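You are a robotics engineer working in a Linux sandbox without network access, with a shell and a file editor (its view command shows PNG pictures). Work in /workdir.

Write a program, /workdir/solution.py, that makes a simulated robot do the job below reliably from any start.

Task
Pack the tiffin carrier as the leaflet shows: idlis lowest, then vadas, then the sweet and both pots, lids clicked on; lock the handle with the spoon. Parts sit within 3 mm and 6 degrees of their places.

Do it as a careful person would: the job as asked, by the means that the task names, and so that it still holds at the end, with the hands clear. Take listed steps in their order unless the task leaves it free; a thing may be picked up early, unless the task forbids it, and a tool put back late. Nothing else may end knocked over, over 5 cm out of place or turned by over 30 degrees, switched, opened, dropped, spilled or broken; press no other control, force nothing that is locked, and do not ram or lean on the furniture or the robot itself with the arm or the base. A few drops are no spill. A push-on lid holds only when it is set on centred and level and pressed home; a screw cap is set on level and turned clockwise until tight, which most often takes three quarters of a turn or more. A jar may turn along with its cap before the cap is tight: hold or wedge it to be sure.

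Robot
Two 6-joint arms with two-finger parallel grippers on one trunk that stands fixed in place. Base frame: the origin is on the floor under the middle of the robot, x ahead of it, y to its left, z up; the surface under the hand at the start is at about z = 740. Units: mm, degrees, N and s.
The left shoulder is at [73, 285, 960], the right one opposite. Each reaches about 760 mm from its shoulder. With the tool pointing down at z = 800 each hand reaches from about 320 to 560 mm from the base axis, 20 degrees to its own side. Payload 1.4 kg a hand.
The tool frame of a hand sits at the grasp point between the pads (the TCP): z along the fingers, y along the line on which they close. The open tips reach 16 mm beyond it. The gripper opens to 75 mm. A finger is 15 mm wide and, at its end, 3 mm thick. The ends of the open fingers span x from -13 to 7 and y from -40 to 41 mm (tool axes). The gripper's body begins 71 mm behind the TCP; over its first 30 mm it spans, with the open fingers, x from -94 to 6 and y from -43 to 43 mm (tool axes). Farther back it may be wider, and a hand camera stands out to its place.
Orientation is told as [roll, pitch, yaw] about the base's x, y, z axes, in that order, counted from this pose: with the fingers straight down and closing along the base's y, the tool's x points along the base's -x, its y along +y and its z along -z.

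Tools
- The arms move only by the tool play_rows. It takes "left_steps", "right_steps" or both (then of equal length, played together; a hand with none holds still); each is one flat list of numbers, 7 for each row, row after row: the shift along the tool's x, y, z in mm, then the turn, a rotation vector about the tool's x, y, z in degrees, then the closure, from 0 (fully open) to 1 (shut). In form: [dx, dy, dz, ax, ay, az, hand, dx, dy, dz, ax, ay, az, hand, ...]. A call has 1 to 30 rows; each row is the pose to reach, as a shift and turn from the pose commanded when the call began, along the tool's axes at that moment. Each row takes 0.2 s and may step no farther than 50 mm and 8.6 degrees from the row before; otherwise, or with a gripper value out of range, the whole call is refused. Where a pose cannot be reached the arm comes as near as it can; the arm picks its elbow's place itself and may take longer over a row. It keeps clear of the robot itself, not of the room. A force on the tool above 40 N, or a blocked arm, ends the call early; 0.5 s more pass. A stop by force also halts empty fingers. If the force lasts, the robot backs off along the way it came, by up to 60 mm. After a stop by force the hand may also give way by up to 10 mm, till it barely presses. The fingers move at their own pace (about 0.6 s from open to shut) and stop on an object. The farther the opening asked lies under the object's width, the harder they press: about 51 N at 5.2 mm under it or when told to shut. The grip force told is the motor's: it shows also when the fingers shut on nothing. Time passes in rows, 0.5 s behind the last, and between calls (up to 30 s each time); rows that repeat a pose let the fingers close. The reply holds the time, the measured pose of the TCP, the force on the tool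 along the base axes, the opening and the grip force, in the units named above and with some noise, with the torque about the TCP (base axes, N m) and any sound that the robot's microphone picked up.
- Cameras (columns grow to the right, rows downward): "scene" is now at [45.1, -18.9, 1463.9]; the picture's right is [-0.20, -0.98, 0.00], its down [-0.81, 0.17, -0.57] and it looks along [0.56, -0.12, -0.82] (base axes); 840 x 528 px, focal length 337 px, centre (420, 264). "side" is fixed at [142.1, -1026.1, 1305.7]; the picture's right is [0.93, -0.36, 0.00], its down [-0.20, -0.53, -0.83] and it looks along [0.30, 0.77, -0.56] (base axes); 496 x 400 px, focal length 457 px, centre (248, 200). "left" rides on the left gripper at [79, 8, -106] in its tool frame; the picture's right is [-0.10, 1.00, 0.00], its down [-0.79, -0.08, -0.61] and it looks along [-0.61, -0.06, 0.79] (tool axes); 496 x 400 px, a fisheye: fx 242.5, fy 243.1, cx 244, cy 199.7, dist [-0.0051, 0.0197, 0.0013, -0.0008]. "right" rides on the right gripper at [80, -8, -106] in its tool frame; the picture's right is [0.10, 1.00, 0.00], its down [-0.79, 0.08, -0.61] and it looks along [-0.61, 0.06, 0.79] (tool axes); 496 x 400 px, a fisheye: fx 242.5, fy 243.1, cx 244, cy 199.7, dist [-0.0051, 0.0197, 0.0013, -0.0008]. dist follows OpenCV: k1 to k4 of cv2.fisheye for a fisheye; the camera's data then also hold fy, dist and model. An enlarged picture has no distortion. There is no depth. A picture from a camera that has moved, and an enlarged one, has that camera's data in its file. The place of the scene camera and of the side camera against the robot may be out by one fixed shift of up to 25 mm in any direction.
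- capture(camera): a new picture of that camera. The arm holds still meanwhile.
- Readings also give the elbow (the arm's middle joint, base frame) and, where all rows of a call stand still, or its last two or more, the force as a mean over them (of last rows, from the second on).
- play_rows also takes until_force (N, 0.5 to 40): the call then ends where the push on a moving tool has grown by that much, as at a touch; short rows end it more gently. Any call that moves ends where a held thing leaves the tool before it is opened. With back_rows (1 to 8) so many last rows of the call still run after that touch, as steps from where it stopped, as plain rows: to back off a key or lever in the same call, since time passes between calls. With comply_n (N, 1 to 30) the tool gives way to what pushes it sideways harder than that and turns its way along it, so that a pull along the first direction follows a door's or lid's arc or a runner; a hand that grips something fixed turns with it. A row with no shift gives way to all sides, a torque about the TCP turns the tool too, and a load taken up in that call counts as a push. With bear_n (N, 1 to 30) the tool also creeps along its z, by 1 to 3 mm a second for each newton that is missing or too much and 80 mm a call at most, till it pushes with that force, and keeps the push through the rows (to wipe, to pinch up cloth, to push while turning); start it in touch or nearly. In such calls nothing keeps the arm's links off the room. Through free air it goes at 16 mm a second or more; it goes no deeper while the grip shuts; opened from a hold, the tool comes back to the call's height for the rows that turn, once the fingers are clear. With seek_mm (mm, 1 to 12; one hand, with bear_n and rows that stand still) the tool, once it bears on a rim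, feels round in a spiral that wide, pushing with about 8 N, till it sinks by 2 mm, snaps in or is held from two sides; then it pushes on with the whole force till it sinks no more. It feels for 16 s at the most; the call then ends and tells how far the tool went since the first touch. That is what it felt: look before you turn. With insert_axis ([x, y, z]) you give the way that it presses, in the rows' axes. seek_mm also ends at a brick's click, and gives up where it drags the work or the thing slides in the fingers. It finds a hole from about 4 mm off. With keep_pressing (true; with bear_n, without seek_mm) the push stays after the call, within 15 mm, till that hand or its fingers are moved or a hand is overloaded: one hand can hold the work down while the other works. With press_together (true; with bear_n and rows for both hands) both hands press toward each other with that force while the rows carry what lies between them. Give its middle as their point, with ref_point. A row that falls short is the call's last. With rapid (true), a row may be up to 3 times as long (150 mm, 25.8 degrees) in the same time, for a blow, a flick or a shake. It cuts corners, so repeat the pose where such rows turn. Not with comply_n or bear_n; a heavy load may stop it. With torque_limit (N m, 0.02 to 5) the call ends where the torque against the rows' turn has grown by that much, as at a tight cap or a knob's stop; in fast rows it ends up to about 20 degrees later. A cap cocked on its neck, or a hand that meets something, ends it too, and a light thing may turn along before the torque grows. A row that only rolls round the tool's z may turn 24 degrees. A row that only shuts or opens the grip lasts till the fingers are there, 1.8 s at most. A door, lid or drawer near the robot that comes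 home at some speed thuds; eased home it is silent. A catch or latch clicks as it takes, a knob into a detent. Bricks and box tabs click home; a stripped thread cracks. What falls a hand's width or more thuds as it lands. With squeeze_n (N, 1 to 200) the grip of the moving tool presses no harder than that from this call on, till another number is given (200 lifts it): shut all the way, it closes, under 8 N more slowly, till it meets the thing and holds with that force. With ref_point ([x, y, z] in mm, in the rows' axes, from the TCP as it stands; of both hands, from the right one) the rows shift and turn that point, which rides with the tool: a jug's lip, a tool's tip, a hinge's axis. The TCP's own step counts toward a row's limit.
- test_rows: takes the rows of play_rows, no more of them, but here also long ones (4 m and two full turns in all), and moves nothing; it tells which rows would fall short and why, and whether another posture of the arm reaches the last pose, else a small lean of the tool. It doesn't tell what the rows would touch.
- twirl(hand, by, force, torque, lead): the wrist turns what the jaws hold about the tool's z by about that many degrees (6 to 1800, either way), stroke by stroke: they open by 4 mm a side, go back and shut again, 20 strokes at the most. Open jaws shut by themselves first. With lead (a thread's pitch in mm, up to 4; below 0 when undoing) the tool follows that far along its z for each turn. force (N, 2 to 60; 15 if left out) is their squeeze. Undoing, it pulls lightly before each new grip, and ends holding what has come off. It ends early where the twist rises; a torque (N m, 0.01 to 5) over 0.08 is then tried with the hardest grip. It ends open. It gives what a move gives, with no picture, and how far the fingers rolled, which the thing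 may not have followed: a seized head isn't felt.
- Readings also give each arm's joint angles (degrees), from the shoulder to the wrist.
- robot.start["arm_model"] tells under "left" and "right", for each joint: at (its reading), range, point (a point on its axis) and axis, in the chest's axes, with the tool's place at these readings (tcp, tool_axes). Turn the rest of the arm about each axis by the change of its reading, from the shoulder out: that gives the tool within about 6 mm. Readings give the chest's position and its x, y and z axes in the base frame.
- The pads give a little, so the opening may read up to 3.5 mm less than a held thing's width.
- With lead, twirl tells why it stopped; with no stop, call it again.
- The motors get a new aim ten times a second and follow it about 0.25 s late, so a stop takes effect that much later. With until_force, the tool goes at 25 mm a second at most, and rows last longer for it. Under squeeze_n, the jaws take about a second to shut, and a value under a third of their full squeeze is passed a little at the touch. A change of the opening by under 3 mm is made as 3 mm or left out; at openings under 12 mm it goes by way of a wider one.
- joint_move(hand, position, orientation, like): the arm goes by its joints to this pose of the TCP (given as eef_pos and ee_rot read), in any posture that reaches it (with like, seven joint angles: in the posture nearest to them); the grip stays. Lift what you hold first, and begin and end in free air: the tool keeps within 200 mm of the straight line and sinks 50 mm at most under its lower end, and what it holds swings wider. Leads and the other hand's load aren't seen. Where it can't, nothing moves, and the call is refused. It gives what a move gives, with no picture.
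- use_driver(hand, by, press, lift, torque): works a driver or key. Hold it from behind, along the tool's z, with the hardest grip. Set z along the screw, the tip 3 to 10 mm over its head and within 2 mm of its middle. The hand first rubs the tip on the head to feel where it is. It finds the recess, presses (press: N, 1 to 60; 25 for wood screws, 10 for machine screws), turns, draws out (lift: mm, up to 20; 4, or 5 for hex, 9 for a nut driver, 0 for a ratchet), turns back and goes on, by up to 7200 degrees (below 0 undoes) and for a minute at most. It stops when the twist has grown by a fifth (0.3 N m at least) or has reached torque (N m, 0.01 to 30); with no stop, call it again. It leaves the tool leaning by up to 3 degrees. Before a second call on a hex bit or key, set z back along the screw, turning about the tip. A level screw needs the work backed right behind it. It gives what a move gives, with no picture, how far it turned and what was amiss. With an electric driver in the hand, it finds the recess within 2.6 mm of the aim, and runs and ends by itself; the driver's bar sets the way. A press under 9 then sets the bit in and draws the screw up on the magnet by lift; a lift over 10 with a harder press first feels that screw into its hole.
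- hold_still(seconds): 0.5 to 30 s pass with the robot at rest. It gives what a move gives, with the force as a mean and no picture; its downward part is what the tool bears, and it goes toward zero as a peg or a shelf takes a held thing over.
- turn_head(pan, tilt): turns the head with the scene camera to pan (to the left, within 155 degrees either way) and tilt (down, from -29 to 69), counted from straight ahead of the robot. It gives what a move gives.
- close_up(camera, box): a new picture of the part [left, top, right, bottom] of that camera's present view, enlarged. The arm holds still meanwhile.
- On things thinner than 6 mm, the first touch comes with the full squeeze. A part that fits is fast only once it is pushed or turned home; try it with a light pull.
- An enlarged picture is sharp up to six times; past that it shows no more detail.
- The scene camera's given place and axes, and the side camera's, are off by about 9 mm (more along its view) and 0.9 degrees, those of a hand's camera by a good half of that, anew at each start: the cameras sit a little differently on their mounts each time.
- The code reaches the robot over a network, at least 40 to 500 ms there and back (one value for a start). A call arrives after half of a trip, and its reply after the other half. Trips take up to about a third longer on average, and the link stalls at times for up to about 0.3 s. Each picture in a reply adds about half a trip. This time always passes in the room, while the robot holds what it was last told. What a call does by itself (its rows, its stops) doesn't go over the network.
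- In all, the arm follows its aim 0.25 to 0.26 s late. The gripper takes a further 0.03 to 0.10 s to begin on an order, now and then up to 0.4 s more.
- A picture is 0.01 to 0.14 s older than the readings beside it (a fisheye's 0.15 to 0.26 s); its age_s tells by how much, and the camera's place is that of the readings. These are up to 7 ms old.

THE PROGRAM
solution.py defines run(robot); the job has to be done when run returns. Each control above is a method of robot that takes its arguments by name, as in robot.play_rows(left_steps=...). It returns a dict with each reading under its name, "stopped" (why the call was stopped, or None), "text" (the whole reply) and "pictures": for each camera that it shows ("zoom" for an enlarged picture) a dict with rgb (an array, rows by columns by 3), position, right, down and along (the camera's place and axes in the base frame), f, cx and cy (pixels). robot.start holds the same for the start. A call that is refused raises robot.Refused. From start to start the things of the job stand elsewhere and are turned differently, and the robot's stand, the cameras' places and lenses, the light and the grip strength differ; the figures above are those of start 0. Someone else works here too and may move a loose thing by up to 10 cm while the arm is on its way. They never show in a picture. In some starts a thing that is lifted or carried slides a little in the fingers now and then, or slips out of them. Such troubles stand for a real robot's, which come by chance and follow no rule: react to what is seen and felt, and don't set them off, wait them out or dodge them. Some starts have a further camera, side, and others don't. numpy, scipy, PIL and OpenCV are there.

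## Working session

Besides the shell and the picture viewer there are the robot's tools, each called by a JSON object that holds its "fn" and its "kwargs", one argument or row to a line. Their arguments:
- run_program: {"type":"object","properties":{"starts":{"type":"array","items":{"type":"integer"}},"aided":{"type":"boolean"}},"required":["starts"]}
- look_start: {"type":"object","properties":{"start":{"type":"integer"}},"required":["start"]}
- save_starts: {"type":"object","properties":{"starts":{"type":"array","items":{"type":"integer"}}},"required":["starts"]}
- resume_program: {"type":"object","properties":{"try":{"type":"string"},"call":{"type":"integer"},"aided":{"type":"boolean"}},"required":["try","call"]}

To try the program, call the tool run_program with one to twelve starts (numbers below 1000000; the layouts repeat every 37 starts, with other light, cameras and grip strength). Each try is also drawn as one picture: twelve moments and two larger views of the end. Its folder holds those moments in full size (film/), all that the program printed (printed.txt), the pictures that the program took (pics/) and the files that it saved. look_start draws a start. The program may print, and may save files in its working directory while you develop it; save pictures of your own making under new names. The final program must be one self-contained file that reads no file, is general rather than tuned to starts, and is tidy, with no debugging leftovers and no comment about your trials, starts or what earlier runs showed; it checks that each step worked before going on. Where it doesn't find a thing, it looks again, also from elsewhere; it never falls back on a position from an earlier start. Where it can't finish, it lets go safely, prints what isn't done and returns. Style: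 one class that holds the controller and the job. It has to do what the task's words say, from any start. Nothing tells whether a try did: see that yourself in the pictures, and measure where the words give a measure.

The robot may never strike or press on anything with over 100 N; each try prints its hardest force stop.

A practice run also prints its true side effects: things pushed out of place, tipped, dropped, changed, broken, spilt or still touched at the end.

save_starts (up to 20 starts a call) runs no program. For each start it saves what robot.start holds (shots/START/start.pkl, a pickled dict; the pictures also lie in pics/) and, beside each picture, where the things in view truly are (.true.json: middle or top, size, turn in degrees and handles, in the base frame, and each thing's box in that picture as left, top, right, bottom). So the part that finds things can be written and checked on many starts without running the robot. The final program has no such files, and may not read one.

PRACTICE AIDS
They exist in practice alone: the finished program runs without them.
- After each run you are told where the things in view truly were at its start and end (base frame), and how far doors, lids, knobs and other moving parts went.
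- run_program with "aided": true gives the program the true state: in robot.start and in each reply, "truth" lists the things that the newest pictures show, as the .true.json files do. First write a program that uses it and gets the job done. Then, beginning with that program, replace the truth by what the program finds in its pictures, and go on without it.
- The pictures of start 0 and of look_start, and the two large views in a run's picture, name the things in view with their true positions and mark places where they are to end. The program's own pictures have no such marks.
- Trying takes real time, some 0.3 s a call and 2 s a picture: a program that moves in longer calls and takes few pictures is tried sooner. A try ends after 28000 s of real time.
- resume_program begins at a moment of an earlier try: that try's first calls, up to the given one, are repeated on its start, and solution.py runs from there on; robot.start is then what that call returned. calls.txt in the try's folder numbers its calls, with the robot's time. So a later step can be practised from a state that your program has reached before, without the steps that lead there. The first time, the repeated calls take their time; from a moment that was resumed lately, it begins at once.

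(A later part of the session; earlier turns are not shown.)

```bash
cd /workdir; cat src/b_shapes.py src/c_match.py src/d_world.py
```

```text
# ---------------------------------------------------------------- shapes
# A part's origin lies under its middle. Its outline is what the cameras match: fixed edges, and
# convex "bodies" whose silhouette depends on the view. Its solids are what hides and collides.

# Colour directions in which a thing stands out against what lies round it.
BRIGHT, DARK, BLUE, ORANGE, EITHER = map(np.array, (
    (0.1, 0.4, 0.5), (-0.6, -0.3, -0.1), (-0.6, 0.0, 0.6), (0.8, -0.5, -0.3), (0.0, 0.0, 0.0)))


def circle(radius, z, count=40, centre=(0, 0), stretch=1.0):
    angles = np.arange(count) * 2 * np.pi / count
    return np.c_[centre[0] + stretch * radius * np.cos(angles), centre[1] + radius * np.sin(angles),
                 np.full(count, float(z))]


def lathe(profile, count=40):
    return np.vstack([circle(radius, z, count) for radius, z in profile])


def cushion(radius, height, shoulder):
    """Profile of a round cake; shoulder is the share of the radius that curves."""
    angles = np.linspace(-1, 1, 13) * np.pi / 2
    return list(zip(radius * (1 - shoulder + shoulder * np.cos(angles)), height / 2 * (1 + np.sin(angles))))


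def box(xs, ys, zs):
    return np.array(list(product(xs, ys, zs)), float)


def rectangle(x0, x1, y0, y1, z):
    return np.array([[x0, y0, z], [x1, y0, z], [x1, y1, z], [x0, y1, z]], float)


def face(corners, tone=BRIGHT, normal=UP, hole=False, skip=(), weight=1.0):
    """Edges round a flat convex face, as rows: start, end, outward, facing, tone, weight."""
    corners = np.asarray(corners, float)
    ends = np.roll(corners, -1, axis=0)
    outward = unit(np.cross(ends - corners, normal))
    outward *= np.sign(((corners - corners.mean(0)) * outward).sum(1))[:, None] * (-1 if hole else 1)
    rows = np.c_[corners, ends, outward, np.tile(np.r_[normal, tone, weight], (len(corners), 1))]
    return np.delete(rows, list(skip), axis=0)


def half_turned(rows):
    """Points or edges, turned by half a turn about z."""
    signs = np.r_[np.tile([-1, -1, 1], 4), 1, 1, 1, 1]
    return rows * signs[:rows.shape[1]]


def both_ends(items):
    return items + [half_turned(item) for item in items]


def wall(inner, outer, z0, z1, count=20):
    rings = [circle(r, z, count) for r in (inner, outer) for z in (z0, z1)]
    return [np.array([ring[(i + k) % count] for ring in rings for k in (0, 1)]) for i in range(count)]


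def planes_of(corners, count=22):
    """A convex solid as a fixed number of half-spaces."""
    planes = np.unique(ConvexHull(corners).equations.round(3), axis=0)
    return np.resize(planes, (max(count, len(planes)), 4))


def skin_of(corners, step=4.0):
    """Points all over a convex solid's surface."""
    points = []
    for a, b, c in corners[ConvexHull(corners).simplices]:
        n = int(max(np.linalg.norm(b - a), np.linalg.norm(c - a), np.linalg.norm(c - b)) / step) + 1
        u, v = np.tril_indices(n + 1)
        points.append(a + np.outer(u - v, b - a) / n + np.outer(v, c - a) / n)
    points = np.vstack([corners] + points)
    return points[np.unique((points / (0.6 * step)).round(), axis=0, return_index=True)[1]]


# ---------------------------------------------------------------- matching outlines to pictures

def outline_points(shape, eye, count):
    """Points on a shape's outline as seen from eye: places, tangents, outward ways, tones, weights."""
    edges = shape.edges
    facing = (unit(eye - edges[:, :3]) * edges[:, 9:12]).sum(1)
    rows = [edges[(facing > 0.1) | ~edges[:, 9:12].any(1)]]
    for corners, tone, weight in shape.bodies:
        rays = corners - eye
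        sight = unit(rays.mean(0))
        across = unit(np.cross(sight, (0.3, 0.5, 0.1)))
        flat = np.c_[rays @ across, rays @ np.cross(sight, across)] / np.maximum(rays @ sight, 1)[:, None]
        ring = corners[cv2.convexHull((flat * 1000).astype(np.float32), returnPoints=False)[:, 0]]
        ends = np.roll(ring, -1, axis=0)
        outward = unit(np.cross(ends - ring, ring - eye))
        outward *= np.sign(((ring - corners.mean(0)) * outward).sum(1))[:, None]
        rows.append(np.c_[ring, ends, outward, np.tile(np.r_[0, 0, 0, tone, weight], (len(ring), 1))])
    rows = np.vstack(rows)
    if not len(rows):
        return np.zeros((0, 13))
    ways = rows[:, 3:6] - rows[:, :3]
    lengths = np.linalg.norm(np.cross(ways, unit(rows[:, :3] - eye)), axis=1) * rows[:, 15] + 1e-6
    total = np.cumsum(lengths)
    at = (np.arange(count) + 0.5) / count * total[-1]
    i = np.searchsorted(total, at)
    share = 1 - (total[i] - at) / lengths[i]
    return np.c_[rows[i, :3] + share[:, None] * ways[i], unit(ways[i]), rows[i, 6:9], rows[i, 12:]]


def hidden(eye, points, solids):
    """Which points lie behind one of the solids (an array of half-space sets)."""
    if not len(solids) or not len(points):
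        return np.zeros(len(points), bool)
    rays = points - eye
    slope = solids[..., :3] @ rays.T
    slope[np.abs(slope) < 1e-9] = 1e-9
    cut = -(solids[..., :3] @ eye + solids[..., 3])[..., None] / slope
    enters = np.where(slope < 0, cut, 0).max(1)
    leaves = np.where(slope > 0, cut, 1).min(1)
    return (np.minimum(leaves, 1 - 3 / np.linalg.norm(rays, axis=1)) > enters).any(0)


def outline_in_view(lens, shape, T, solids, count):
    """The visible outline of a shape at pose T in the camera's axes; solids are in these axes too."""
    rows = outline_points(shape, inverse(T)[:3, 3], count)
    points = moved(T, rows[:, :3])
    pixels = project(lens, points)
    height, width = lens["rgb"].shape[:2]
    seen = (pixels > 3).all(1) & (pixels < (width - 3, height - 3)).all(1) & (points[:, 2] > 15)
    if lens.get("model") == "fisheye":
        seen &= np.hypot(pixels[:, 0] - lens["cx"], pixels[:, 1] - lens["cy"]) < 1.08 * lens["f"]
    seen[seen] = ~hidden(np.zeros(3), points[seen], solids)
    rows, points, pixels = rows[seen], points[seen], pixels[seen]
    slopes = np.stack([project(lens, points + 0.01 * axis) - pixels for axis in T[:3, :3].T], 2) * 100
    tangents = unit(np.einsum("nij,nj->ni", slopes, rows[:, 3:6]))
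    normals = tangents[:, ::-1] * [1, -1]
    normals *= np.where(np.einsum("ni,nij,nj->n", normals, slopes, rows[:, 6:9]) < 0, -1, 1)[:, None]
    motion = np.concatenate([slopes, np.cross(rows[:, None, :3], slopes) * DEG], 2)
    return SimpleNamespace(points=rows[:, :3], pixels=pixels, normals=normals, tangents=tangents,
                           tones=rows[:, 9:12], motion=motion, share=len(rows) / count,
                           jacobian=np.einsum("ni,nij->nj", normals, motion),
                           scale=lens["f"] / np.linalg.norm(points, axis=1).mean() if len(rows) else 1.0)


def contrast(fall, tones):
    """How strongly the colour falls off in the expected way; fall is (n, m, 3)."""
    return np.where(tones.any(1)[:, None], np.einsum("nmc,nc->nm", fall, tones),
                    0.5 * np.linalg.norm(fall, axis=2))


def edge_candidates(image, line, reach, keep=4):
    """For each outline point the best edges along its normal: their offsets and strengths."""
    offsets = np.arange(-reach - 2, reach + 3.0)
    rays = line.pixels[:, None] + offsets[None, :, None] * line.normals[:, None]
    profile = sum(sample(image, rays + k * line.tangents[:, None]) for k in (-1.5, 0, 1.5)) / 3
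    g = contrast(-np.gradient(profile, axis=1), line.tones)
    before, here, after = g[:, 1:-3], g[:, 2:-2], g[:, 3:-1]
    peak = (here >= before) & (here > after) & (here > 0.8)
    strength = np.where(peak, here ** 2 / (here ** 2 + 12.0), 0)
    fine = offsets[2:-2] + np.where(peak, 0.5 * (after - before) / np.maximum(2 * here - before - after, 1e-6), 0)
    best = np.argsort(-strength * (1.5 - np.abs(fine) / (reach + 1)), axis=1)[:, :keep]
    return np.take_along_axis(fine, best, 1), np.take_along_axis(strength, best, 1)


def likely_shifts(image, line, spread, keep):
    """Shifts of the whole outline in the picture, within three sigmas, where it fits best."""
    reach = 3 * np.sqrt(np.linalg.eigvalsh(spread)[-1])
    step = max(1.5, reach / 16)
    steps = np.arange(-np.ceil(reach / step), np.ceil(reach / step) + 1) * step
    shifts = np.stack(np.meshgrid(steps, steps), 2).reshape(-1, 2)
    smooth = cv2.GaussianBlur(image, (0, 0), 0.4 * step)
    pick = slice(None, None, max(1, len(line.pixels) // 90))
    at, across = line.pixels[pick, None] + shifts, 0.6 * step * line.normals[pick, None]
    g = np.maximum(contrast(sample(smooth, at - across) - sample(smooth, at + across), line.tones[pick]), 0)
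    score = (g / (g + 12)).mean(0) - 0.006 * np.einsum("ni,ij,nj->n", shifts, np.linalg.inv(spread), shifts)
    grid = score.reshape(len(steps), -1)
    peaks = np.flatnonzero(grid == ndimage.maximum_filter(grid, 3))
    peaks = peaks[np.argsort(-score[peaks])][:keep]
    return shifts[peaks], step


def refine(lens, shape, T, prior, solids, change, width, count):
    """Fits a small change of the pose T to the edges, from a first guess that is good to width pixels."""
    stiffness = np.linalg.inv(prior)
    for stage in range(3):
        line = outline_in_view(lens, shape, T @ from_vector(change), solids, count)
        if len(line.pixels) < 12:
            return None
        finest = max(0.7, 0.22 * line.scale)
        width = max(width, finest)
        offsets, strengths = edge_candidates(lens["image"], line, int(2.5 * width + 3))
        noise = (0.3 + 0.12 * line.scale) ** 2 * max(1, len(offsets) / 16)
        start, J = change.copy(), line.jacobian
        for sigma in np.geomspace(width, finest if stage == 2 else max(finest, width / 2.5), 7):
            misses = offsets - (J @ (change - start))[:, None]
            odds = strengths * np.exp(-0.5 * (misses / sigma) ** 2)
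            shares = odds / (odds.sum(1, keepdims=True) + 0.15)
            information = (J.T * shares.sum(1)) @ J / noise
            change = change + np.linalg.solve(information + stiffness,
                                              J.T @ (shares * misses).sum(1) / noise - stiffness @ change)
        width = sigma
    support = (strengths * np.exp(-0.5 * (misses / (1.5 * finest)) ** 2)).max(1)
    return SimpleNamespace(change=change, information=information, score=support.mean(), line=line,
                           support=support, surprise=change @ stiffness @ change)


def match(lens, shape, T, prior, solids, count=220):
    """The best fit of a shape near the pose T (camera's axes), given that pose's covariance."""
    if "image" not in lens:
        lens["image"] = cv2.GaussianBlur(lens["rgb"].astype(np.float32), (0, 0), 0.8)
    line = outline_in_view(lens, shape, T, solids, count)
    if len(line.pixels) < 12:
        return None
    motion = line.motion.mean(0)
    spread = motion @ prior @ motion.T + 0.5 * np.eye(2)
    gain = prior @ motion.T @ np.linalg.inv(spread)
    rest = np.einsum("ni,ij,nj->n", line.jacobian, prior - gain @ motion @ prior, line.jacobian)
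    shifts, step = likely_shifts(lens["image"], line, spread, 3)
    width = min(np.sqrt(rest.mean() + 0.5 * step ** 2), 14)
    fits = [refine(lens, shape, T, prior, solids, gain @ shift, width, count) for shift in shifts]
    return max(filter(None, fits), key=lambda fit: fit.score - 0.006 * fit.surprise, default=None)


# ---------------------------------------------------------------- what is known, and how well

class Body:
    """Something with a pose that is known against its parent (None: the robot's base)."""
    size = 6

    def __init__(self, local, parent=None, kind=None, shape=None):
        self.local, self.parent, self.kind, self.shape = local, parent, kind, shape
        self.slots = None

    @property
    def pose(self):
        return self.local if self.parent is None else self.parent.pose @ self.local

    @property
    def position(self):
        return self.pose[:3, 3]

    def motions(self):
        return twists(self.pose)

    def correct(self, change):
        self.local = self.local @ from_vector(change)


class Arm(Body):
    """A tool whose joints are off their readings by a lasting and a passing error each."""
    size = 12

    def __init__(self, hand):
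        super().__init__(np.eye(4), kind=hand)
        self.errors, self.read, self.gap = np.zeros(12), np.zeros(6), FULL_GAP

    def true_joints(self, read):
        return read + self.errors[:6] + self.errors[6:]

    def motions(self):
        _, points, axes = arm_chain(self.kind, self.true_joints(self.read))
        return np.tile(np.c_[np.cross(points, axes) * DEG, axes].T, 2)

    def correct(self, change=0.0):
        self.errors += change
        self.local = tool_pose(self.kind, self.true_joints(self.read))


class Estimate:
    """One Kalman filter over the arms' errors, the cameras' mounts and the poses of all things."""

    def __init__(self):
        self.bodies, self.covariance = [], np.zeros((0, 0))

    def add(self, body, sigmas):
        body.slots = slice(len(self.covariance), len(self.covariance) + body.size)
        self.covariance = np.pad(self.covariance, (0, body.size))
        self.bodies.append(body)
        self.loosen(body, sigmas)
        return body

    def loosen(self, body, sigmas):
        self.covariance[body.slots, body.slots] += np.diag(np.square(sigmas, dtype=float))

    def jacobian(self, body, against):
        """How the state moves a body against another one, in the first body's axes."""
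        J = np.zeros((6, len(self.covariance)))
        for link, sign in ((body, 1), (against, -1)):
            while link is not None:
                J[:, link.slots] += sign * link.motions()
                link = link.parent
        return twists(inverse(body.pose)) @ J

    def spread(self, body, against):
        J = self.jacobian(body, against)
        return J @ self.covariance @ J.T + 1e-6 * np.eye(6)

    def update(self, body, against, change, information):
        """Takes in that the body's pose against the other is best changed so, by this much evidence."""
        link, spread = self.covariance @ self.jacobian(body, against).T, self.spread(body, against)
        step = link @ np.linalg.solve(spread, change)
        self.covariance -= link @ np.linalg.solve(np.eye(6) + information @ spread, information) @ link.T
        self.covariance = (self.covariance + self.covariance.T) / 2
        for each in self.bodies:
            each.correct(step[each.slots])

    def constrain(self, body, against, local, sigmas):
        """Takes in that the body has about this pose against the other."""
        information, spread = np.diag(1 / np.square(sigmas, dtype=float)), self.spread(body, against)
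        miss = to_vector(inverse(body.pose) @ (local if against is None else against.pose @ local))
        self.update(body, against, np.linalg.solve(np.eye(6) + spread @ information, spread @ information @ miss),
                    information)

    def transform(self, slots, rows):
        self.covariance[slots] = rows @ self.covariance
        self.covariance[:, slots] = self.covariance @ rows.T

    def attach(self, body, parent):
        """From now on the body moves with this parent."""
        self.transform(body.slots, self.jacobian(body, parent))
        body.local, body.parent = body.pose if parent is None else inverse(parent.pose) @ body.pose, parent

    def move_arm(self, arm, read):
        """New joint readings: the farther the joints went, the more their passing errors change."""
        keep = np.exp(-np.abs(read - arm.read).sum() / PLAY_RANGE - np.abs(read - arm.read) / PLAY_STROKE)
        keep = np.r_[np.ones(6), keep]
        self.transform(arm.slots, np.eye(len(self.covariance))[arm.slots] * keep[:, None])
        self.loosen(arm, np.r_[np.zeros(6), JOINT_PLAY] * np.sqrt(1 - keep ** 2))
        arm.read, arm.errors = read, arm.errors * keep
        arm.correct()
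```

```bash
cd /workdir/dev; for f in core0.py shapes0.py outl.py solids0.py dim2.json replay.py; do echo "### $f"; cat $f; echo; done
```

```text
### core0.py
import os; os.environ["OPENBLAS_NUM_THREADS"]="1"
import pickle, json
for f in ('src/a_geometry.py','src/b_shapes.py','src/c_match.py','src/d_world.py','dev/shapes0.py','dev/outl.py','dev/solids0.py'): exec(compile(open('/workdir/'+f).read(),f,'exec'))
np.set_printoptions(precision=2,suppress=True,linewidth=200)
from PIL import Image, ImageDraw
def grid(ims,out='/tmp/m.png',cols=4,scale=1.,labels=None):
    ims=[Image.fromarray(np.clip(i,0,255).astype(np.uint8)) for i in ims]
    if scale!=1: ims=[i.resize((int(i.width*scale),int(i.height*scale)),Image.LANCZOS) for i in ims]
    w=max(i.width for i in ims); h=max(i.height for i in ims); rows=(len(ims)+cols-1)//cols
    M=Image.new('RGB',(w*min(cols,len(ims)),h*rows))
    for k,i in enumerate(ims):
        if labels is not None: ImageDraw.Draw(i).text((3,3),str(labels[k]),fill=(255,255,0))
        M.paste(i,((k%cols)*w,(k//cols)*h))
    M.save(out)
def draw(im,fit):
    for u,s in zip(fit.line.pixels,fit.support):
        x,y=int(u[0]),int(u[1]); im[y,x]=im[y-1,x]=(0,255,0) if s>.4 else (255,0,255)
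def read_pose(r,h): return pose(r[h+'_eef_pos'],Rotation.from_euler('xyz',r[h+'_ee_rot'],degrees=True).as_matrix()@TOOL_DOWN)

### shapes0.py
# parametrised shapes, for measuring
DIM=dict(
 tinR=58.,tinH=52.,lugX=67.,lugY=11.5,lugT=1.5,lugZ=46.,
 baseR=62.5,baseZ=3.,upX=61.,upT=1.5,upW=9.,upH=187.,headW=5.,headZ=179.,holeW=5.3,hole0=171.,hole1=177.,
 lidR=58.,lidZ=8.,knobR=11.,knobZ=24.,
 plX=69.,plY=13.5,plZ=4.,slotX=61.,slotT=2.5,slotW=10.,gripR=7.5,gripL=46.,gripZ=42.,
 tipX=97.,tipW=2.,tapX=90.,stemW=4.2,stemZ=2.5,neckX=-52.,bowlX=-74.,bowlA=23.,bowlB=15.,bowlZ=3.,bowlC=3.,neckW=4.2,
 potR=21.,potH=30.,capR=23.,capH=10.,
 idR=24.,idH=22.,idP=1.,vaR=24.,vaH=21.,vaP=.5,
 laR=20.5,laZ=22.,laZ1=14.,laT=8.,laH=36.,laR2=17.,laZ2=30.,cupR=23.,cupZ=16.,
 fAx=6.,fAy=2.2,fAz=15.,fBx=6.,fBy=6.5,fBz=-12.,fCx=6.,fCy=21.,fCz=-47.,fDx=5.,fDy=0.,fDz=16.,fEx=-5.,fEy=0.,fEz=16.,fFx=-41.,fFy=.5,fFz=-26.)

### outl.py
def outline(kind,d,gap=75.):
    d=SimpleNamespace(**d); E=[];B=[]
    if kind=='tin':
        B=[(lathe([(d.tinR,d.tinH),(d.tinR2,52)]),BRIGHT,1)]; E=both_ends([face(rectangle(60,d.lugX,s*d.lugY-d.lugT,s*d.lugY+d.lugT,d.lugZ),skip=[3],weight=2) for s in(-1,1)])
    if kind=='frame':
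        X=np.array([1.,0,0]); x0,x1=d.upX-d.upT,d.upX+d.upT
        head=[face(rectangle(x0,x1,-d.headW,d.headW,d.upH),skip=[0,2],weight=3)]
        for s in(-1,1):
            head.append(face([[x0,s*d.headW,d.upH],[x1,s*d.headW,d.upH],[x1,s*d.upW,d.headZ],[x0,s*d.upW,d.headZ]],normal=unit([0,s*(d.upH-d.headZ),d.upW-d.headW]),skip=[0,2],tone=EITHER,weight=2))
            x=d.upX+s*d.upT
            head.append(face([[x,-d.holeW,d.hole0],[x,d.holeW,d.hole0],[x,d.holeW,d.hole1],[x,-d.holeW,d.hole1]],EITHER,s*X,weight=2))
        E=[face(circle(d.baseR,d.baseZ))]+both_ends(head)
        B=[(b,EITHER,.4) for b in both_ends([np.vstack([box((x0,x1),(-d.upW,d.upW),(8,d.headZ)),box((x0,x1),(-d.headW,d.headW),(d.upH,))])])]
    if kind=='lid':
        E=[face(circle(d.lidR,d.lidZ)),face(circle(d.knobR,d.knobZ,16),EITHER)]
    if kind=='handle':
        E=[face(rectangle(-d.plX,d.plX,-d.plY,d.plY,d.plZ))]+both_ends([face(rectangle(d.slotX-d.slotT,d.slotX+d.slotT,-d.slotW,d.slotW,d.plZ),hole=True,weight=2)])
        B=[(lathe([(d.gripR-1,-d.gripL),(d.gripR,-d.gripL+1.5),(d.gripR,d.gripL-1.5),(d.gripR-1,d.gripL)],24)[:,[2,1,0]]+[0,0,d.gripZ],DARK,.7)]
    if kind=='spoon':
        E=[face(np.c_[[[d.neckX,-d.neckW],[d.tapX,-d.stemW],[d.tipX,-d.tipW],[d.tipX,d.tipW],[d.tapX,d.stemW],[d.neckX,d.neckW]],np.full(6,d.stemZ)],skip=[5])]
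        B=[(np.vstack([circle(d.bowlB*np.cos(a),d.bowlZ+d.bowlC*np.sin(a),32,(d.bowlX,0),d.bowlA/d.bowlB) for a in (-.8,-.4,0,.4,.8)]),BRIGHT,.7)]
    if kind=='pot': E=[face(circle(d.potR,d.potH))]
    if kind=='cap': B=[(lathe([(d.capR,0),(d.capR,d.capH-.8),(d.capR-.8,d.capH)]),BLUE,1)]
    if kind=='idli': B=[(lathe(cushion(d.idR,d.idH,d.idP)),BRIGHT,1)]
    if kind=='vada': B=[(lathe(cushion(d.vaR,d.vaH,d.vaP)),ORANGE,1)]
    if kind=='laddoo': B=[(lathe([(d.laR,d.laZ1),(d.laR,d.laZ),(d.laR2,d.laZ2),(d.laT,d.laH)]),np.array([.5,.6,-.6]),1)]
    if kind=='finger':
        p={k:np.array([getattr(d,'f'+k+a) for a in 'xyz']) for k in 'ABCDEF'}
        rows=[]
        for a,b,o in ('AB+','BC+','DE-','EF-','ADz'):
            out={'+':[0,1,0],'-':[0,-1,0],'z':[0,0,1]}[o]
            rows.append(np.r_[p[a]+[0,gap/2,0],p[b]+[0,gap/2,0],out,0,0,0,DARK,1])
        rows=np.array(rows); m=np.r_[np.tile([1,-1,1],4),1,1,1,1]
        E=[rows,rows*m]
    return SimpleNamespace(edges=np.vstack(E) if E else np.zeros((0,16)),bodies=B)

### solids0.py
JOINT_PLAY=np.array([.3,.4,.4,.5,.5,.5]); PLAY_RANGE=150.; PLAY_STROKE=30.
def thick(z): return np.interp(z,[-66,-61,-46.6,-11.6,16],[24,23,22.3,7.6,2.8])
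def back(z): return np.interp(z,[-66,-50,-47,-40,-26,16],[-95,-95,-74,-57,-41,-5.4])
_Z=[16,-11.6,-26,-40,-50,-68]
FING=[np.vstack([box((back(z),6.5),(0,thick(z)),(z,)) for z in _Z[i:i+2]]) for i in range(len(_Z)-1)]
BODY=[box((-94,6),(-43,43),(-68,-84)),np.vstack([circle(29,z,12,(-44,0)) for z in(-83,-205)])]
def pl(L): return np.array([planes_of(c) for c in L])
def move_planes(T,S):
    n=S[...,:3]@T[:3,:3].T; return np.concatenate([n,(S[...,3]-n@T[:3,3])[...,None]],-1)
_F=pl(FING); _B=pl(BODY)
def gripper_solids(gap):
    a=move_planes(pose((0,gap/2,0)),_F); return np.concatenate([a,a*[1,-1,1,1],_B])
SOL=dict(tin=pl(wall(56.5,57,0,50)),frame=pl(both_ends([box((60,62),(-8.5,8.5),(0,184))])),lid=pl([lathe([(10,0),(10,23)],12)]),
 handle=pl([lathe([(7,-46),(7,46)],12)[:,[2,1,0]]+[0,0,42]]),spoon=np.zeros((0,22,4)),pot=pl([lathe([(20,0),(20,28)],16)]),cap=pl([lathe([(22,0),(22,9)],16)]),
 idli=pl([lathe([(20,3),(20,17)],16)]),vada=pl([lathe([(20,3),(20,17)],16)]),laddoo=pl([lathe([(19,3),(19,27)],16)]))
KIND={'tiffin frame':'frame','tiffin tin':'tin','idli':'idli','vada':'vada','chutney pot':'pot','laddoo sweet':'laddoo','tiffin lid':'lid','carrying handle':'handle','tiffin spoon':'spoon'}

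### dim2.json
{"tinR": 57.742401605377424, "tinH": 49.63109886794168, "lugX": 67.20694943717376, "lugY": 11.353787836481683, "lugT": 1.6493412137228796, "lugZ": 43.06475044398445, "baseR": 62.64897571086299, "baseZ": 3.6388032891852617, "upX": 60.943430667394686, "upT": 1.3142839291873838, "upW": 8.5906471113977, "upH": 185.89236757269188, "headW": 4.925862295022807, "headZ": 179.41768132421402, "holeW": 5.069062659892127, "hole0": 170.66314972465824, "hole1": 177.0732626361392, "lidR": 58.30281712039332, "lidZ": 7.541866010457221, "knobR": 11.14954605359331, "knobZ": 23.7036825802539, "plX": 69.08708795105515, "plY": 13.76404820687643, "plZ": 4.6010250718670775, "slotX": 61.0283911483728, "slotT": 2.516740298777218, "slotW": 9.420563501138945, "gripR": 7.124440771340127, "gripL": 45.67401722452796, "gripZ": 41.98967700077815, "tipX": 97.07217947553919, "tipW": 2.050380595588218, "tapX": 90.94024953082445, "stemW": 4.104636538812098, "stemZ": 5.432553480967006, "neckX": -52.0, "bowlX": -74.8320954730616, "bowlA": 21.980866734767293, "bowlB": 15.026869822873163, "bowlZ": 5.9238486283885905, "bowlC": 1.740522338379465, "neckW": 4.147123863272619, "potR": 21.769834449105883, "potH": 29.632793693287052, "capR": 23.871319118559867, "capH": 10.776900801011791, "idR": 24.15052823147781, "idH": 24.64457414225105, "idP": 1.0005396688066748, "vaR": 23.781638782547347, "vaH": 21.12119005459438, "vaP": 0.48134843891917817, "laR": 19.532452108343076, "laZ": 23.76725467245993, "laZ1": 12.318357225926363, "laT": 9.374028622458303, "laH": 34.49717425642921, "laR2": 18.289241798246678, "laZ2": 26.647420132707296, "cupR": 23.0, "cupZ": 16.0, "fAx": 5.954198332143532, "fAy": 2.7889670407296983, "fAz": 15.640066543303263, "fBx": 6.005568897343372, "fBy": 7.636380285543581, "fBz": -11.601462887658093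, "fCx": 5.889736406932604, "fCy": 22.30384958065399, "fCz": -46.570284558349115, "fDx": 5.17460805934988, "fDy": 0.25250679232242595, "fDz": 16.435504297996463, "fEx": -7.558314310717809, "fEy": -0.2832600218975838, "fEz": 13.040662883825664, "fFx": -41.69765858550729, "fFy": 1.5407189023555121, "fFz": -25.341069735865698, "pu": -0.10172365091306308, "pv": -0.14770281741958452, "tinR2": 57.449538571271745}
### replay.py
import sys; sys.path.insert(0,'/workdir/dev')
from core0 import *
d=json.load(open('/workdir/dev/dim.json'))
def replay(run,d,show=False):
    L=pickle.load(open(f'/workdir/runs/{run}/log.pkl','rb')); S=L[0]['r']; P=[e for e in L if e['kind']=='pic']
    E=Estimate(); arms={};cams={};X0={}
    for h in HANDS:
        arms[h]=E.add(Arm(h),np.r_[1,1,1,2,2,2,JOINT_PLAY]); X0[h]=inverse(read_pose(S,h))@camera_pose(S['pictures'][h])
        cams[h]=E.add(Body(X0[h].copy(),arms[h]),[5,5,5,.4,.4,.4])
    cams['scene']=E.add(Body(camera_pose(P[12]['pic'])),[14,14,14,.7,.7,.7])
    things=[]
    for t in S['truth']:
        k=KIND[t['name']]
        things.append(E.add(Body(pose(np.r_[t['centre'][:2],t['foot_top_z'][0]],yaw=t['yaw']+(180 if k=='spoon' else 0)),None,k,outline(k,d)),[.3,.3,.3 if k in('spoon','idli','vada') else .1,.1,.1,.3]))
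    # blue lids from the scene picture
    c=P[12]['pic']; im=c['rgb'].astype(int); m=(im[...,2]-im[...,0]>50)&(im[...,2]-im[...,1]>20); lab,n=ndimage.label(m); C=camera_pose(c)
    for i in np.argsort(-np.bincount(lab.ravel())[1:])[:2]:
        v,u=np.array(ndimage.center_of_mass(lab==i+1))+.5; r=C[:3,:3]@[(u-c['cx'])/c['f'],(v-c['cy'])/c['f'],1]; p=C[:3,3]+r*(746-C[2,3])/r[2]
        things.append(E.add(Body(pose([p[0],p[1],740]),None,'cap',outline('cap',d)),[25,25,.1,.1,.1,.1]))
    views=[];ims=[]
    for i,e in enumerate(P):
        h=e['h']; c=e['pic']; cam=cams[h]; im=c['rgb'].copy() if show else None
        if h in HANDS:
            a=arms[h]; E.move_arm(a,joints_for(h,camera_pose(c)@inverse(X0[h]))); a.gap=e['r'][h+'_finger_gap']
        if i<12:
            a.shape=outline('finger',d,a.gap)
            f=match(c,a.shape,inverse(cam.local),E.spread(a,cam),np.zeros((0,22,4)))
            if f and f.score>.5 and i%6<5: E.update(a,cam,f.change,f.information)
            views.append(dict(h=h,pic=c,finger=True,gap=a.gap,run=run,i=i)); continue
        def solids():
            Ci=inverse(cam.pose)
            return np.concatenate([move_planes(Ci@t.pose,SOL[t.kind]) for t in things]+([move_planes(inverse(cam.local),gripper_solids(a.gap))] if h in HANDS else []))
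        sol=solids(); seen=[]
        order=sorted(range(len(things)),key=lambda j:(things[j].kind=='cap',things[j].kind in('idli','vada','frame'),np.linalg.norm(things[j].position-cam.position)))
        for j in order:
            t=things[j]; T=inverse(cam.pose)@t.pose
            if T[2,3]<30 or (h in HANDS and np.linalg.norm(T[:3,3])>480): continue
            u=project(c,T[:3,3])[0]
            if np.abs(u-np.array(c['rgb'].shape[1::-1])/2).max()>900: continue
            f=match(c,t.shape,T,E.spread(t,cam),sol)
            if f is None or f.line.share<.4: continue
            ok=f.score>.4 and f.surprise<40
            if ok: E.update(t,cam,f.change,f.information*.5); seen.append(j)
            if show: draw(im,f)
            if not ok and show: print(i,t.kind,round(f.score,2),round(f.surprise))
        views.append(dict(h=h,pic=c,finger=False,C=cam.pose,seen=seen,read=a.read.copy() if h in HANDS else None,gap=a.gap,sol=solids(),run=run,i=i,cmd=None))
        c.pop('image',None)
        if show: ims.append(im)
    for h in HANDS: print(run,h,arms[h].errors[:6],to_vector(inverse(X0[h])@cams[h].local))
    print('scene',to_vector(inverse(camera_pose(P[12]['pic']))@cams['scene'].local))
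    return dict(views=views,things=[(t.kind,t.pose) for t in things],truth=S['truth'],X0=X0,X={h:cams[h].local for h in HANDS},off={h:arms[h].errors[:6] for h in HANDS}),ims
if __name__=='__main__':
    for run in sys.argv[1:]:
        R,ims=replay(run,d,True); pickle.dump(R,open(f'/tmp/{run}.pkl','wb'))
        grid(ims[5::2][:20],cols=5,scale=.75,out=f'/tmp/{run}.png')
```

```bash
cd /workdir/dev; for f in kin.py exp009.py study3.py study5.py kinfit2.py show.py; do echo "### $f"; cat $f; echo; done; ls ../shots/0 ../shots/0/pics ../runs ../start0/pics
```

```text
### kin.py
import numpy as np, pickle
from scipy.spatial.transform import Rotation as Ro
np.set_printoptions(precision=2,suppress=True,linewidth=200)
D=np.pi/180
R0=np.diag([-1.,1,-1])
def rx(a): c,s=np.cos(a*D),np.sin(a*D); return np.array([[1,0,0],[0,c,-s],[0,s,c]])
def ry(a): c,s=np.cos(a*D),np.sin(a*D); return np.array([[c,0,s],[0,1,0],[-s,0,c]])
def rz(a): c,s=np.cos(a*D),np.sin(a*D); return np.array([[c,-s,0],[s,c,0],[0,0,1]])
def pose(R=np.eye(3),p=(0,0,0)):
    T=np.eye(4); T[:3,:3]=R; T[:3,3]=p; return T
def inv(T): return pose(T[:3,:3].T,-T[:3,:3].T@T[:3,3])
def rotvec(R): return Ro.from_matrix(R).as_rotvec(degrees=True)
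def expm(v): return pose(Ro.from_rotvec(v[3:6],degrees=True).as_matrix(),v[:3])
def logm(T): return np.r_[T[:3,3],rotvec(T[:3,:3])]
def app(T,P): return np.asarray(P,float)@T[:3,:3].T+T[:3,3]
def from_rpy(p,e): return pose(Ro.from_euler('xyz',e,degrees=True).as_matrix()@R0,p)
def to_rpy(T): return Ro.from_matrix(T[:3,:3]@R0).as_euler('xyz',degrees=True)
BASE={'left':np.array([60.,300,960]),'right':np.array([60.,-300,960])}
L1,L2,L3=264.,252.25,74.
WT=np.array([44.,0,166.3])
LIM=np.array([[-148,148],[-88,118],[2,175],[-88,88],[-88,88],[-118,118]],float)
def fk(h,q):
    a,q2,q3,q4,sd,ro=q
    e1=(90-q2)*D; e2=(103.76-q2-q3)*D; th=180-q2-q3-q4
    r=20+L1*np.cos(e1)+L2*np.cos(e2)+L3*np.sin(th*D); z=L1*np.sin(e1)+L2*np.sin(e2)-L3*np.cos(th*D)
    W=BASE[h]+[r*np.cos(a*D),r*np.sin(a*D),z]
    R=rz(a)@ry(-th)@rx(sd)@R0@rz(ro)
    return pose(R,W+R@WT)
def ik(h,T):
    R=T[:3,:3]; W=T[:3,3]-R@WT-BASE[h]
    a=np.arctan2(W[1],W[0])/D
    M=rz(-a)@R; z=M[:,2]
    th=np.arctan2(z[0],-z[2])/D; sd=np.arcsin(np.clip(z[1],-1,1))/D
    N=(ry(-th)@rx(sd)@R0).T@M; ro=np.arctan2(N[1,0],N[0,0])/D
    r=np.hypot(W[0],W[1])-20-L3*np.sin(th*D); zz=W[2]+L3*np.cos(th*D)
    d=np.hypot(r,zz); c=(d*d-L1*L1-L2*L2)/(2*L1*L2)
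    if abs(c)>1: return None
    b=np.arccos(c); e1=np.arctan2(zz,r)+np.arctan2(L2*np.sin(b),L1+L2*np.cos(b))
    q2=90-e1/D; q3=b/D+13.76; q4=180-th-q2-q3
    return np.array([a,q2,q3,q4,sd,ro])
def margin(q): return -99 if q is None else min((q-LIM[:,0]).min(),(LIM[:,1]-q).min(),q[2]-13.76)
def tool(p,az=0,tilt=0,roll=0): return pose(rz(az)@ry(-tilt)@R0@rz(roll),p)
def azim(h,p): return np.arctan2(p[1]-BASE[h][1],p[0]-BASE[h][0])/D
def meas(r,h): return from_rpy(r[h+'_eef_pos'],r[h+'_ee_rot'])
def qread(r,h):
    j=r[h+'_joint angles']; s=1 if h=='right' else -1
    return np.array([s*j[0],j[1],j[3],j[4],-s*(j[5]-90),s*j[6]])
def campose(c): return pose(np.c_[c['right'],c['down'],c['along']],c['position'])
def project(c,P):
    P=np.atleast_2d(P)
    if 'dist' in c and c.get('model')=='fisheye':
        r=np.hypot(P[:,0],P[:,1]); t=np.arctan2(r,P[:,2]); k=c['dist']; t2=t*t
        td=t*(1+t2*(k[0]+t2*(k[1]+t2*(k[2]+t2*k[3]))))/np.maximum(r,1e-9)
        return np.c_[c['f']*td*P[:,0]+c['cx'],c['fy']*td*P[:,1]+c['cy']]
    return np.c_[c['f']*P[:,0]/P[:,2]+c['cx'],c['f']*P[:,1]/P[:,2]+c['cy']]
def rays(c,uv):
    uv=np.atleast_2d(np.asarray(uv,float))
    if 'dist' in c and c.get('model')=='fisheye':
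        x=(uv[:,0]-c['cx'])/c['f']; y=(uv[:,1]-c['cy'])/c['fy']; td=np.maximum(np.hypot(x,y),1e-9); t=td.copy(); k=c['dist']
        for _ in range(8): t2=t*t; t=td/(1+t2*(k[0]+t2*(k[1]+t2*(k[2]+t2*k[3]))))
        return np.c_[np.sin(t)*x/td,np.sin(t)*y/td,np.cos(t)]
    v=np.c_[(uv[:,0]-c['cx'])/c['f'],(uv[:,1]-c['cy'])/c['f'],np.ones(len(uv))]
    return v/np.linalg.norm(v,axis=1)[:,None]
class Bot:
    def __init__(s,robot):
        s.robot=robot; s.r=robot.start; s.cmd={h:meas(s.r,h) for h in BASE}; s.grip={h:0. for h in BASE}; s.log=[]
    def jm(s,h,T):
        s.r=s.robot.joint_move(hand=h,position=list(T[:3,3]),orientation=list(to_rpy(T))); s.cmd[h]=T.copy(); s.note(h,'jm')
    def note(s,h,kind,**k): s.log.append(dict(kind=kind,h=h,cmd=s.cmd[h].copy(),r={k:v for k,v in s.r.items() if k not in('pictures',)},**k))
    def go(s,h,T,step=30,turn=6,grip=None,hold=0,**kw):
        if grip is not None: s.grip[h]=grip
        v=logm(inv(s.cmd[h])@T); n=int(max(1,np.ceil(np.linalg.norm(v[:3])/step),np.ceil(np.linalg.norm(v[3:])/turn)))
        rows=[list(v*min(1,(i+1)/n))+[s.grip[h]] for i in range(n+hold)]
        s.r=s.robot.play_rows(**{h+'_steps':[float(x) for r in rows for x in r]},**kw); s.cmd[h]=T.copy(); s.note(h,'go')
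        if s.r['stopped']: print('stopped',s.r['stopped'])
    def cap(s,cam,box=None):
        r=s.robot.capture(camera=cam) if box is None else s.robot.close_up(camera=cam,box=[float(b) for b in box])
        c=r['pictures'][cam if box is None else 'zoom']
        s.log.append(dict(kind='pic',h=cam,pic=c,r={k:v for k,v in s.r.items() if k not in('pictures',)},truth=r.get('truth')))
        return c
    def save(s): pickle.dump(s.log,open('log.pkl','wb'))
if __name__=='__main__':
    for st in (0,3,9):
        d=pickle.load(open(f'/workdir/shots/{st}/start.pkl','rb'))
        for h in BASE: print(qread(d,h),ik(h,meas(d,h)),fk(h,qread(d,h))[:3,3],d[h+'_eef_pos'])
def zoom(b,cam,c0,P,half,C=None):
    H,W=c0['rgb'].shape[:2]
    C=inv(campose(c0) if C is None else C); v=app(C,P); u=project(c0,v)[0]; s=half*c0['f']/np.linalg.norm(v)
    a=1 if cam in BASE else W/H
    u=np.clip(u,[s*a,s],[W-s*a,H-s])
    return b.cap(cam,np.clip([u[0]-s*a,u[1]-s,u[0]+s*a,u[1]+s],0,[W,H,W,H]))

### exp009.py
import sys; sys.path.insert(0,'/workdir/dev')
from kin import *
def run(robot):
    b=Bot(robot)
    b.log.append(dict(kind='start',r=robot.start))
    S=robot.start['pictures']; X={k:inv(meas(robot.start,k))@campose(S[k]) for k in BASE}
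    tr=robot.start['truth']
    b.jm('left',fk('left',[10,8,95,70,0,0]))
    b.jm('right',fk('right',[-25,8,95,70,0,0]))
    for h in BASE:
        for g in (0,.33,.66,1):
            b.go(h,b.cmd[h],grip=g,hold=3); print(h,g,b.r[h+'_finger_gap'])
            w=60+110*(1-g)
            b.cap(h,[244-w,235-w,244+w,min(400,235+w)])
            if g in(0,.66): b.cap(h,[160,110,330,280])
        b.go(h,b.cmd[h],grip=0,hold=3)
    b.jm('left',fk('left',[70,-10,105,70,0,0]))
    b.jm('right',fk('right',[-85,-10,105,70,0,0]))
    b.r=robot.turn_head(pan=-15,tilt=55)
    c=b.cap('scene')
    for P in ([480,100,750],[480,-200,750],[480,-500,750]): zoom(b,'scene',c,P,200)
    rng=np.random.default_rng(int(tr[0]['centre'][0]))
    for h in BASE:
        b.jm(h,tool([380,BASE[h][1],1000],0,15)); n=0
        things=[t for t in tr if (t['centre'][1]>-50)==(h=='left') or t['name']=='tiffin frame']
        fr=[t for t in tr if t['name']=='tiffin frame'][0]['centre']
        for _ in range(4000):
            t=things[rng.integers(len(things))]; P=np.array(t['centre'])
            if t['name'] in('idli','vada') and rng.random()<.6: continue
            R=tool([0,0,0],azim(h,P)+rng.uniform(-25,25),rng.uniform(-10,45),rng.uniform(-100,100))[:3,:3]
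            ang=rng.uniform(10,25); d=rng.uniform(190,300)
            T=pose(R,P-R@(np.array([80,0,-106.])+d*np.array([-np.sin(ang*D),0,np.cos(ang*D)])))
            up=T.copy(); up[2,3]=1000; up0=b.cmd[h].copy(); up0[2,3]=1000
            if min(margin(ik(h,T)),margin(ik(h,up)))<4 or T[2,3]<835 or app(T,[87,0,-117])[2]<850: continue
            if T[2,3]<970 and min(np.linalg.norm(app(T,p)[:2]-fr[:2]) for p in ([0,0,0],[-90,0,-60],[87,0,-117]))<150: continue
            if min(margin(ik(h,up0@expm(logm(inv(up0)@up)*k))) for k in np.linspace(0,1,10))<2: continue
            b.go(h,up0,45,8); b.go(h,up,45,8); b.go(h,T,45,8)
            b.cap(h); zoom(b,h,S[h],P,max(max(t['size'])*.62,60),meas(b.r,h)@X[h]); n+=1
            if n==12: break
        up0=b.cmd[h].copy(); up0[2,3]=1000; b.go(h,up0,45,8)
        b.jm(h,fk(h,[70 if h=='left' else -85,-10,105,70,0,0]))
    b.save()

### study3.py
import os; os.environ['OPENBLAS_NUM_THREADS']='1'; os.environ['MALLOC_TRIM_THRESHOLD_']='1000000000'
import sys; sys.path.insert(0,'/workdir/dev')
from study import *
from scipy import ndimage
# distance grids
def sdf(planes,lo,hi,st=1.5):
    ax=[np.arange(a,b,st,dtype=np.float32) for a,b in zip(lo,hi)]; G=np.stack(np.meshgrid(*ax,indexing='ij'),-1)
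    out=np.array([dist(g.reshape(-1,3),planes).reshape(g.shape[:2]) for g in G],np.float32)
    inside=out<=0; e=ndimage.distance_transform_edt(~inside)*st-st
    return np.maximum(out,np.where(inside,-99,e)).astype(np.float32),np.array(lo),st
FS=sdf(FP,(-120,-30,-90),(30,50,40)); BS=sdf(BP,(-120,-70,-230),(130,70,-40),2.)
def look(S,P): return ndimage.map_coordinates(S[0],((P-S[1])/S[2]).T,order=1,cval=30)
def clear(T,gap,P):
    Q=moved(inverse(T),P); F=Q.copy(); F[:,1]=np.abs(F[:,1])-gap/2
    return np.minimum(look(FS,F),look(BS,Q))
def world2(level,others):
    fl,W=world(level,others,None); rim=53+46*level
    W['wall']=np.vstack([circle(r,z,90) for r,z in((56.5,rim),(54.5,fl+5))]+[circle(r,rim-(r-56.5),60) for r in(60,65)])
    return fl,W
def opt(f,lo,hi,n=50,m=200):
    lo=np.array(lo,float);hi=np.array(hi,float)
    rng=np.random.default_rng(0); V=rng.uniform(lo,hi,(n,len(lo))); F=[f(v) for v in V]; v=V[np.argmin(F)]; fv=min(F)
    for k in range(m):
        w=np.clip(v+rng.normal(size=len(lo))*(hi-lo)*.2*.984**k,lo,hi); fw=f(w)
        if fw<fv: v,fv=w,fw
    return v,fv
if __name__=='__main__':
    P1=(-26.8,-15.5); fl,W=world2(0,[(P1,'cake')]); hard=np.vstack([W['up'],W['wall']]); gap=52
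    for Y in (-15,-8,0,8,15,22):
        X=P1[0]+np.sqrt(49.3**2-(Y-P1[1])**2); print('S',round(X,1),Y)
        for yaw0,tilts in ((250,(-5,15)),(160,(-5,25)),(115,(-5,20)),(115,(20,40)),(15,(20,40)),(65,(20,40))):
            def f(v):
                T=tool(v,(X,Y),fl); return -min(clear(T,gap,hard).min(),clear(T,gap,W['food']).min()+2)
            v,fv=opt(f,[yaw0-25,tilts[0],-8,-4,8],[yaw0+25,tilts[1],8,4,10]); T=tool(v,(X,Y),fl)
            if fv<-1.5: print('   ',v.round(1),{k:round(float(clear(T,gap,p).min()),1) for k,p in W.items()},flush=True)

### study5.py
import sys; sys.path.insert(0,'/workdir/dev')
from study3 import *
TIP=np.vstack([skin_of(c,1.5) for c in FING[:1]])
def pusher(v,gap,d,piece,fl,single):
    yaw,th,ph,tip=v; R=aimed(yaw,th,0,ph)
    A=(TIP+[0,gap/2,0])@R.T; B=((TIP+[0,gap/2,0])*[1,-1,1])@R.T
    if single: P=A if (A@d).mean()>(B@d).mean() else B
    else: P=np.vstack([A,B])
    z=tip-P[:,2].min(); h=P[:,2]+z; ok=h<21; P=P[ok]; rho=24*np.sqrt(1-((h[ok]-11)/11)**2)
    s=P@d+rho; top=s>s.max()-.4; c=P[top].mean(0); c=c+d*(s.max()-c@d)
    return pose([piece[0]-c[0],piece[1]-c[1],fl+z],R)
if __name__=='__main__':
  P1=(-26.5,-15.3); P2=np.array([26,-15.,0])
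  for level in (0,):
    fl,W=world2(level,[(P1,'cake')]); hard=np.vstack([W['up'],W['wall']])
    for Y in (8,15,22):
        S=np.array([P1[0]+np.sqrt(49.5**2-(Y-P1[1])**2),Y,0]); d=unit(P2-S); a=heading(d); print('S',S,round(a))
        for name,yaw0,gaps,single in (('+x',a+180,(0,0),0),('-x',a,(0,0),0),('y',a+90,(0,0),0),('y',a-90,(0,0),0),('Y',a+90,(45,75),1),('Y',a-90,(45,75),1)):
          for dev,ph in((0,0),(20,10)):
            def poses(v): T=pusher(v[:4],v[4],d,S,fl,single); return [shifted(T,d*k) for k in (-2.5,np.linalg.norm(P2-S)/2,np.linalg.norm(P2-S))]
            f=lambda v:-min(min(clear(T,v[4],hard).min(),clear(T,v[4],W['food']).min()+2) for T in poses(v))
            v,fv=opt(f,[yaw0-dev,-5,-ph,6,gaps[0]],[yaw0+dev,45,ph,11,gaps[1]],30,100)
            if fv<-1.5: print('   ',name,v.round(1),{k:[round(float(clear(T,v[4],p).min()),1) for T in poses(v)[::2]] for k,p in W.items()},flush=True)

### kinfit2.py
import sys; sys.path.insert(0,'/workdir/dev')
exec(open('/workdir/dev/kinfit.py').read().split('def res')[0])
# linear model about the filter's solution; evidence for groups of parameters
rows=[]
for k,(h,X,o,Gs) in enumerate(arms):
    for G in Gs:
        q=G['read']+o; T,p,a=arm_chain(h,q); C=T@X; Ti=twists(inverse(C))
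        e=to_vector(inverse(C)@G['C']); Jq=Ti@np.c_[np.cross(p,a)*DEG,a].T
        sh=lambda v: Ti@np.r_[v,0,0,0]; ro=lambda pt,ax: Ti@np.r_[np.cross(pt,ax)*DEG,ax]
        F=dict(off=Jq,mount=np.eye(6),gauge=Ti@twists(T),sag=Jq*(G['tau']-[0,5,4,1,0,0]),sagarm=Jq*(G['tau']-[0,5,4,1,0,0]),
          base=np.array([sh(v) for v in np.eye(3)]).T, tiltb=np.array([ro(p[0],v) for v in np.eye(3)[:2]]).T,
          links=np.array([sh(unit(p[i+1]-p[i])) for i in range(4)]).T, scale=Jq*(q-[0,20,100,30,0,0])/57.3,
          sign=Jq*np.tanh(G['tau']/.05), skew=np.array([ro(p[i],ax) for i in (1,2,3) for ax in (UP,np.cross(a[1],UP))]).T,
          harm1=np.c_[Jq*np.sin(q*DEG),Jq*np.cos(q*DEG)],harm2=np.c_[Jq*np.sin(2*q*DEG),Jq*np.cos(2*q*DEG)],harm4=np.c_[Jq*np.sin(4*q*DEG),Jq*np.cos(4*q*DEG)],play=Jq)
        rows.append((k,e,np.linalg.inv(G['W'].T@G['W']),F,G,Jq))
N=len(rows); y=np.concatenate([r[1] for r in rows]); arm=np.repeat([r[0] for r in rows],6); view=np.repeat(np.arange(N),6)
from scipy.linalg import block_diag
Rm=block_diag(*[r[2] for r in rows])
def K(name,sig):
    F=np.vstack([r[3][name] for r in rows])*sig; k=F@F.T
    return k if name in('gauge','sag') else k*(view[:,None]==view) if name=='play' else k*(arm[:,None]==arm)
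def nll(ks):
    S=Rm+sum(K(n,s) for n,s in ks.items()); L=np.linalg.cholesky(S); z=np.linalg.solve(L,y); return .5*z@z+np.log(np.diag(L)).sum()
ks=dict(off=3,mount=np.r_[[.5]*3,[.12]*3],gauge=np.r_[2,.1,2,.1,1,.1],play=.15)
print(nll(ks))
cands=dict(play=[.05,.1,.15,.2,.3],sag=[.1,.3],sagarm=[.03,.1,.3],base=[.5,1,2,4],tiltb=[.1,.2,.5],links=[.5,1,2],scale=[.1,.3,.6,1],sign=[.05,.1,.3],skew=[.05,.1,.3],harm1=[.1,.3,.6],harm2=[.1,.3],harm4=[.05,.1,.2])
for step in range(6):
    r={(n,s):nll({**ks,n:s}) for n,ss in cands.items() for s in ss}; top=sorted(r,key=r.get)[:5]
    print([(t,round(r[t])) for t in top]); ks[top[0][0]]=top[0][1]
for j in range(6):
    b=np.ones(6)*ks['play']; r={}
    for s in (.02,.05,.1,.15,.2,.3,.4): b[j]=s; r[s]=round(nll({**ks,'play':b.copy()}))
    print(j,r); b[j]=min(r,key=r.get); ks['play']=b
S=Rm+sum(K(n,s) for n,s in ks.items()); al=np.linalg.solve(S,y)
for n in ks:
    if n in('gauge','sag'): F=np.vstack([r[3][n] for r in rows]); print(n,np.array(ks[n])**2*(F.T@al))
    elif n not in('play','off'): print(n); print(np.array([np.array(ks[n])**2*(np.vstack([r[3][n] for r in rows])[arm==k].T@al[arm==k]) for k in range(8)]))
pickle.dump([(r[0],r[4]['read'],r[4]['tau'],ks['play']**2*(r[5].T@al[view==i])) for i,r in enumerate(rows)],open('/tmp/play.pkl','wb'))

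### show.py
import sys; sys.path.insert(0,'/workdir/dev')
from kin import *
from PIL import Image, ImageDraw
def grid(ims,out='/tmp/m.png',cols=4,scale=1.,labels=None):
    ims=[Image.fromarray(np.clip(i,0,255).astype(np.uint8)) for i in ims]
    if scale!=1: ims=[i.resize((int(i.width*scale),int(i.height*scale)),Image.LANCZOS) for i in ims]
    w=max(i.width for i in ims); h=max(i.height for i in ims); rows=(len(ims)+cols-1)//cols
    M=Image.new('RGB',(w*min(cols,len(ims)),h*rows))
    for k,i in enumerate(ims):
        if labels is not None: ImageDraw.Draw(i).text((3,3),str(labels[k]),fill=(255,255,0))
        M.paste(i,((k%cols)*w,(k//cols)*h))
    M.save(out)
def pics(run): return [e for e in pickle.load(open(f'/workdir/runs/{run}/log.pkl','rb')) if e['kind']=='pic']

../runs:
002_start0
003_start0
004_start0
004_start37
005_start3
006_start3
007_start0
008_start1
008_start2
008_start4
008_start6
009_start1
009_start2
009_start4
009_start6
010_start0
011_start0
012_start0

../shots/0:
pics
start.pkl

../shots/0/pics:
000_left.json
000_left.png
000_left.true.json
000_right.json
000_right.png
000_right.true.json
000_scene.json
000_scene.png
000_scene.true.json
000_side.json
000_side.png
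000_side.true.json

../start0/pics:
000_left.json
000_left.png
000_right.json
000_right.png
000_scene.json
000_scene.png
000_side.json
000_side.png
```

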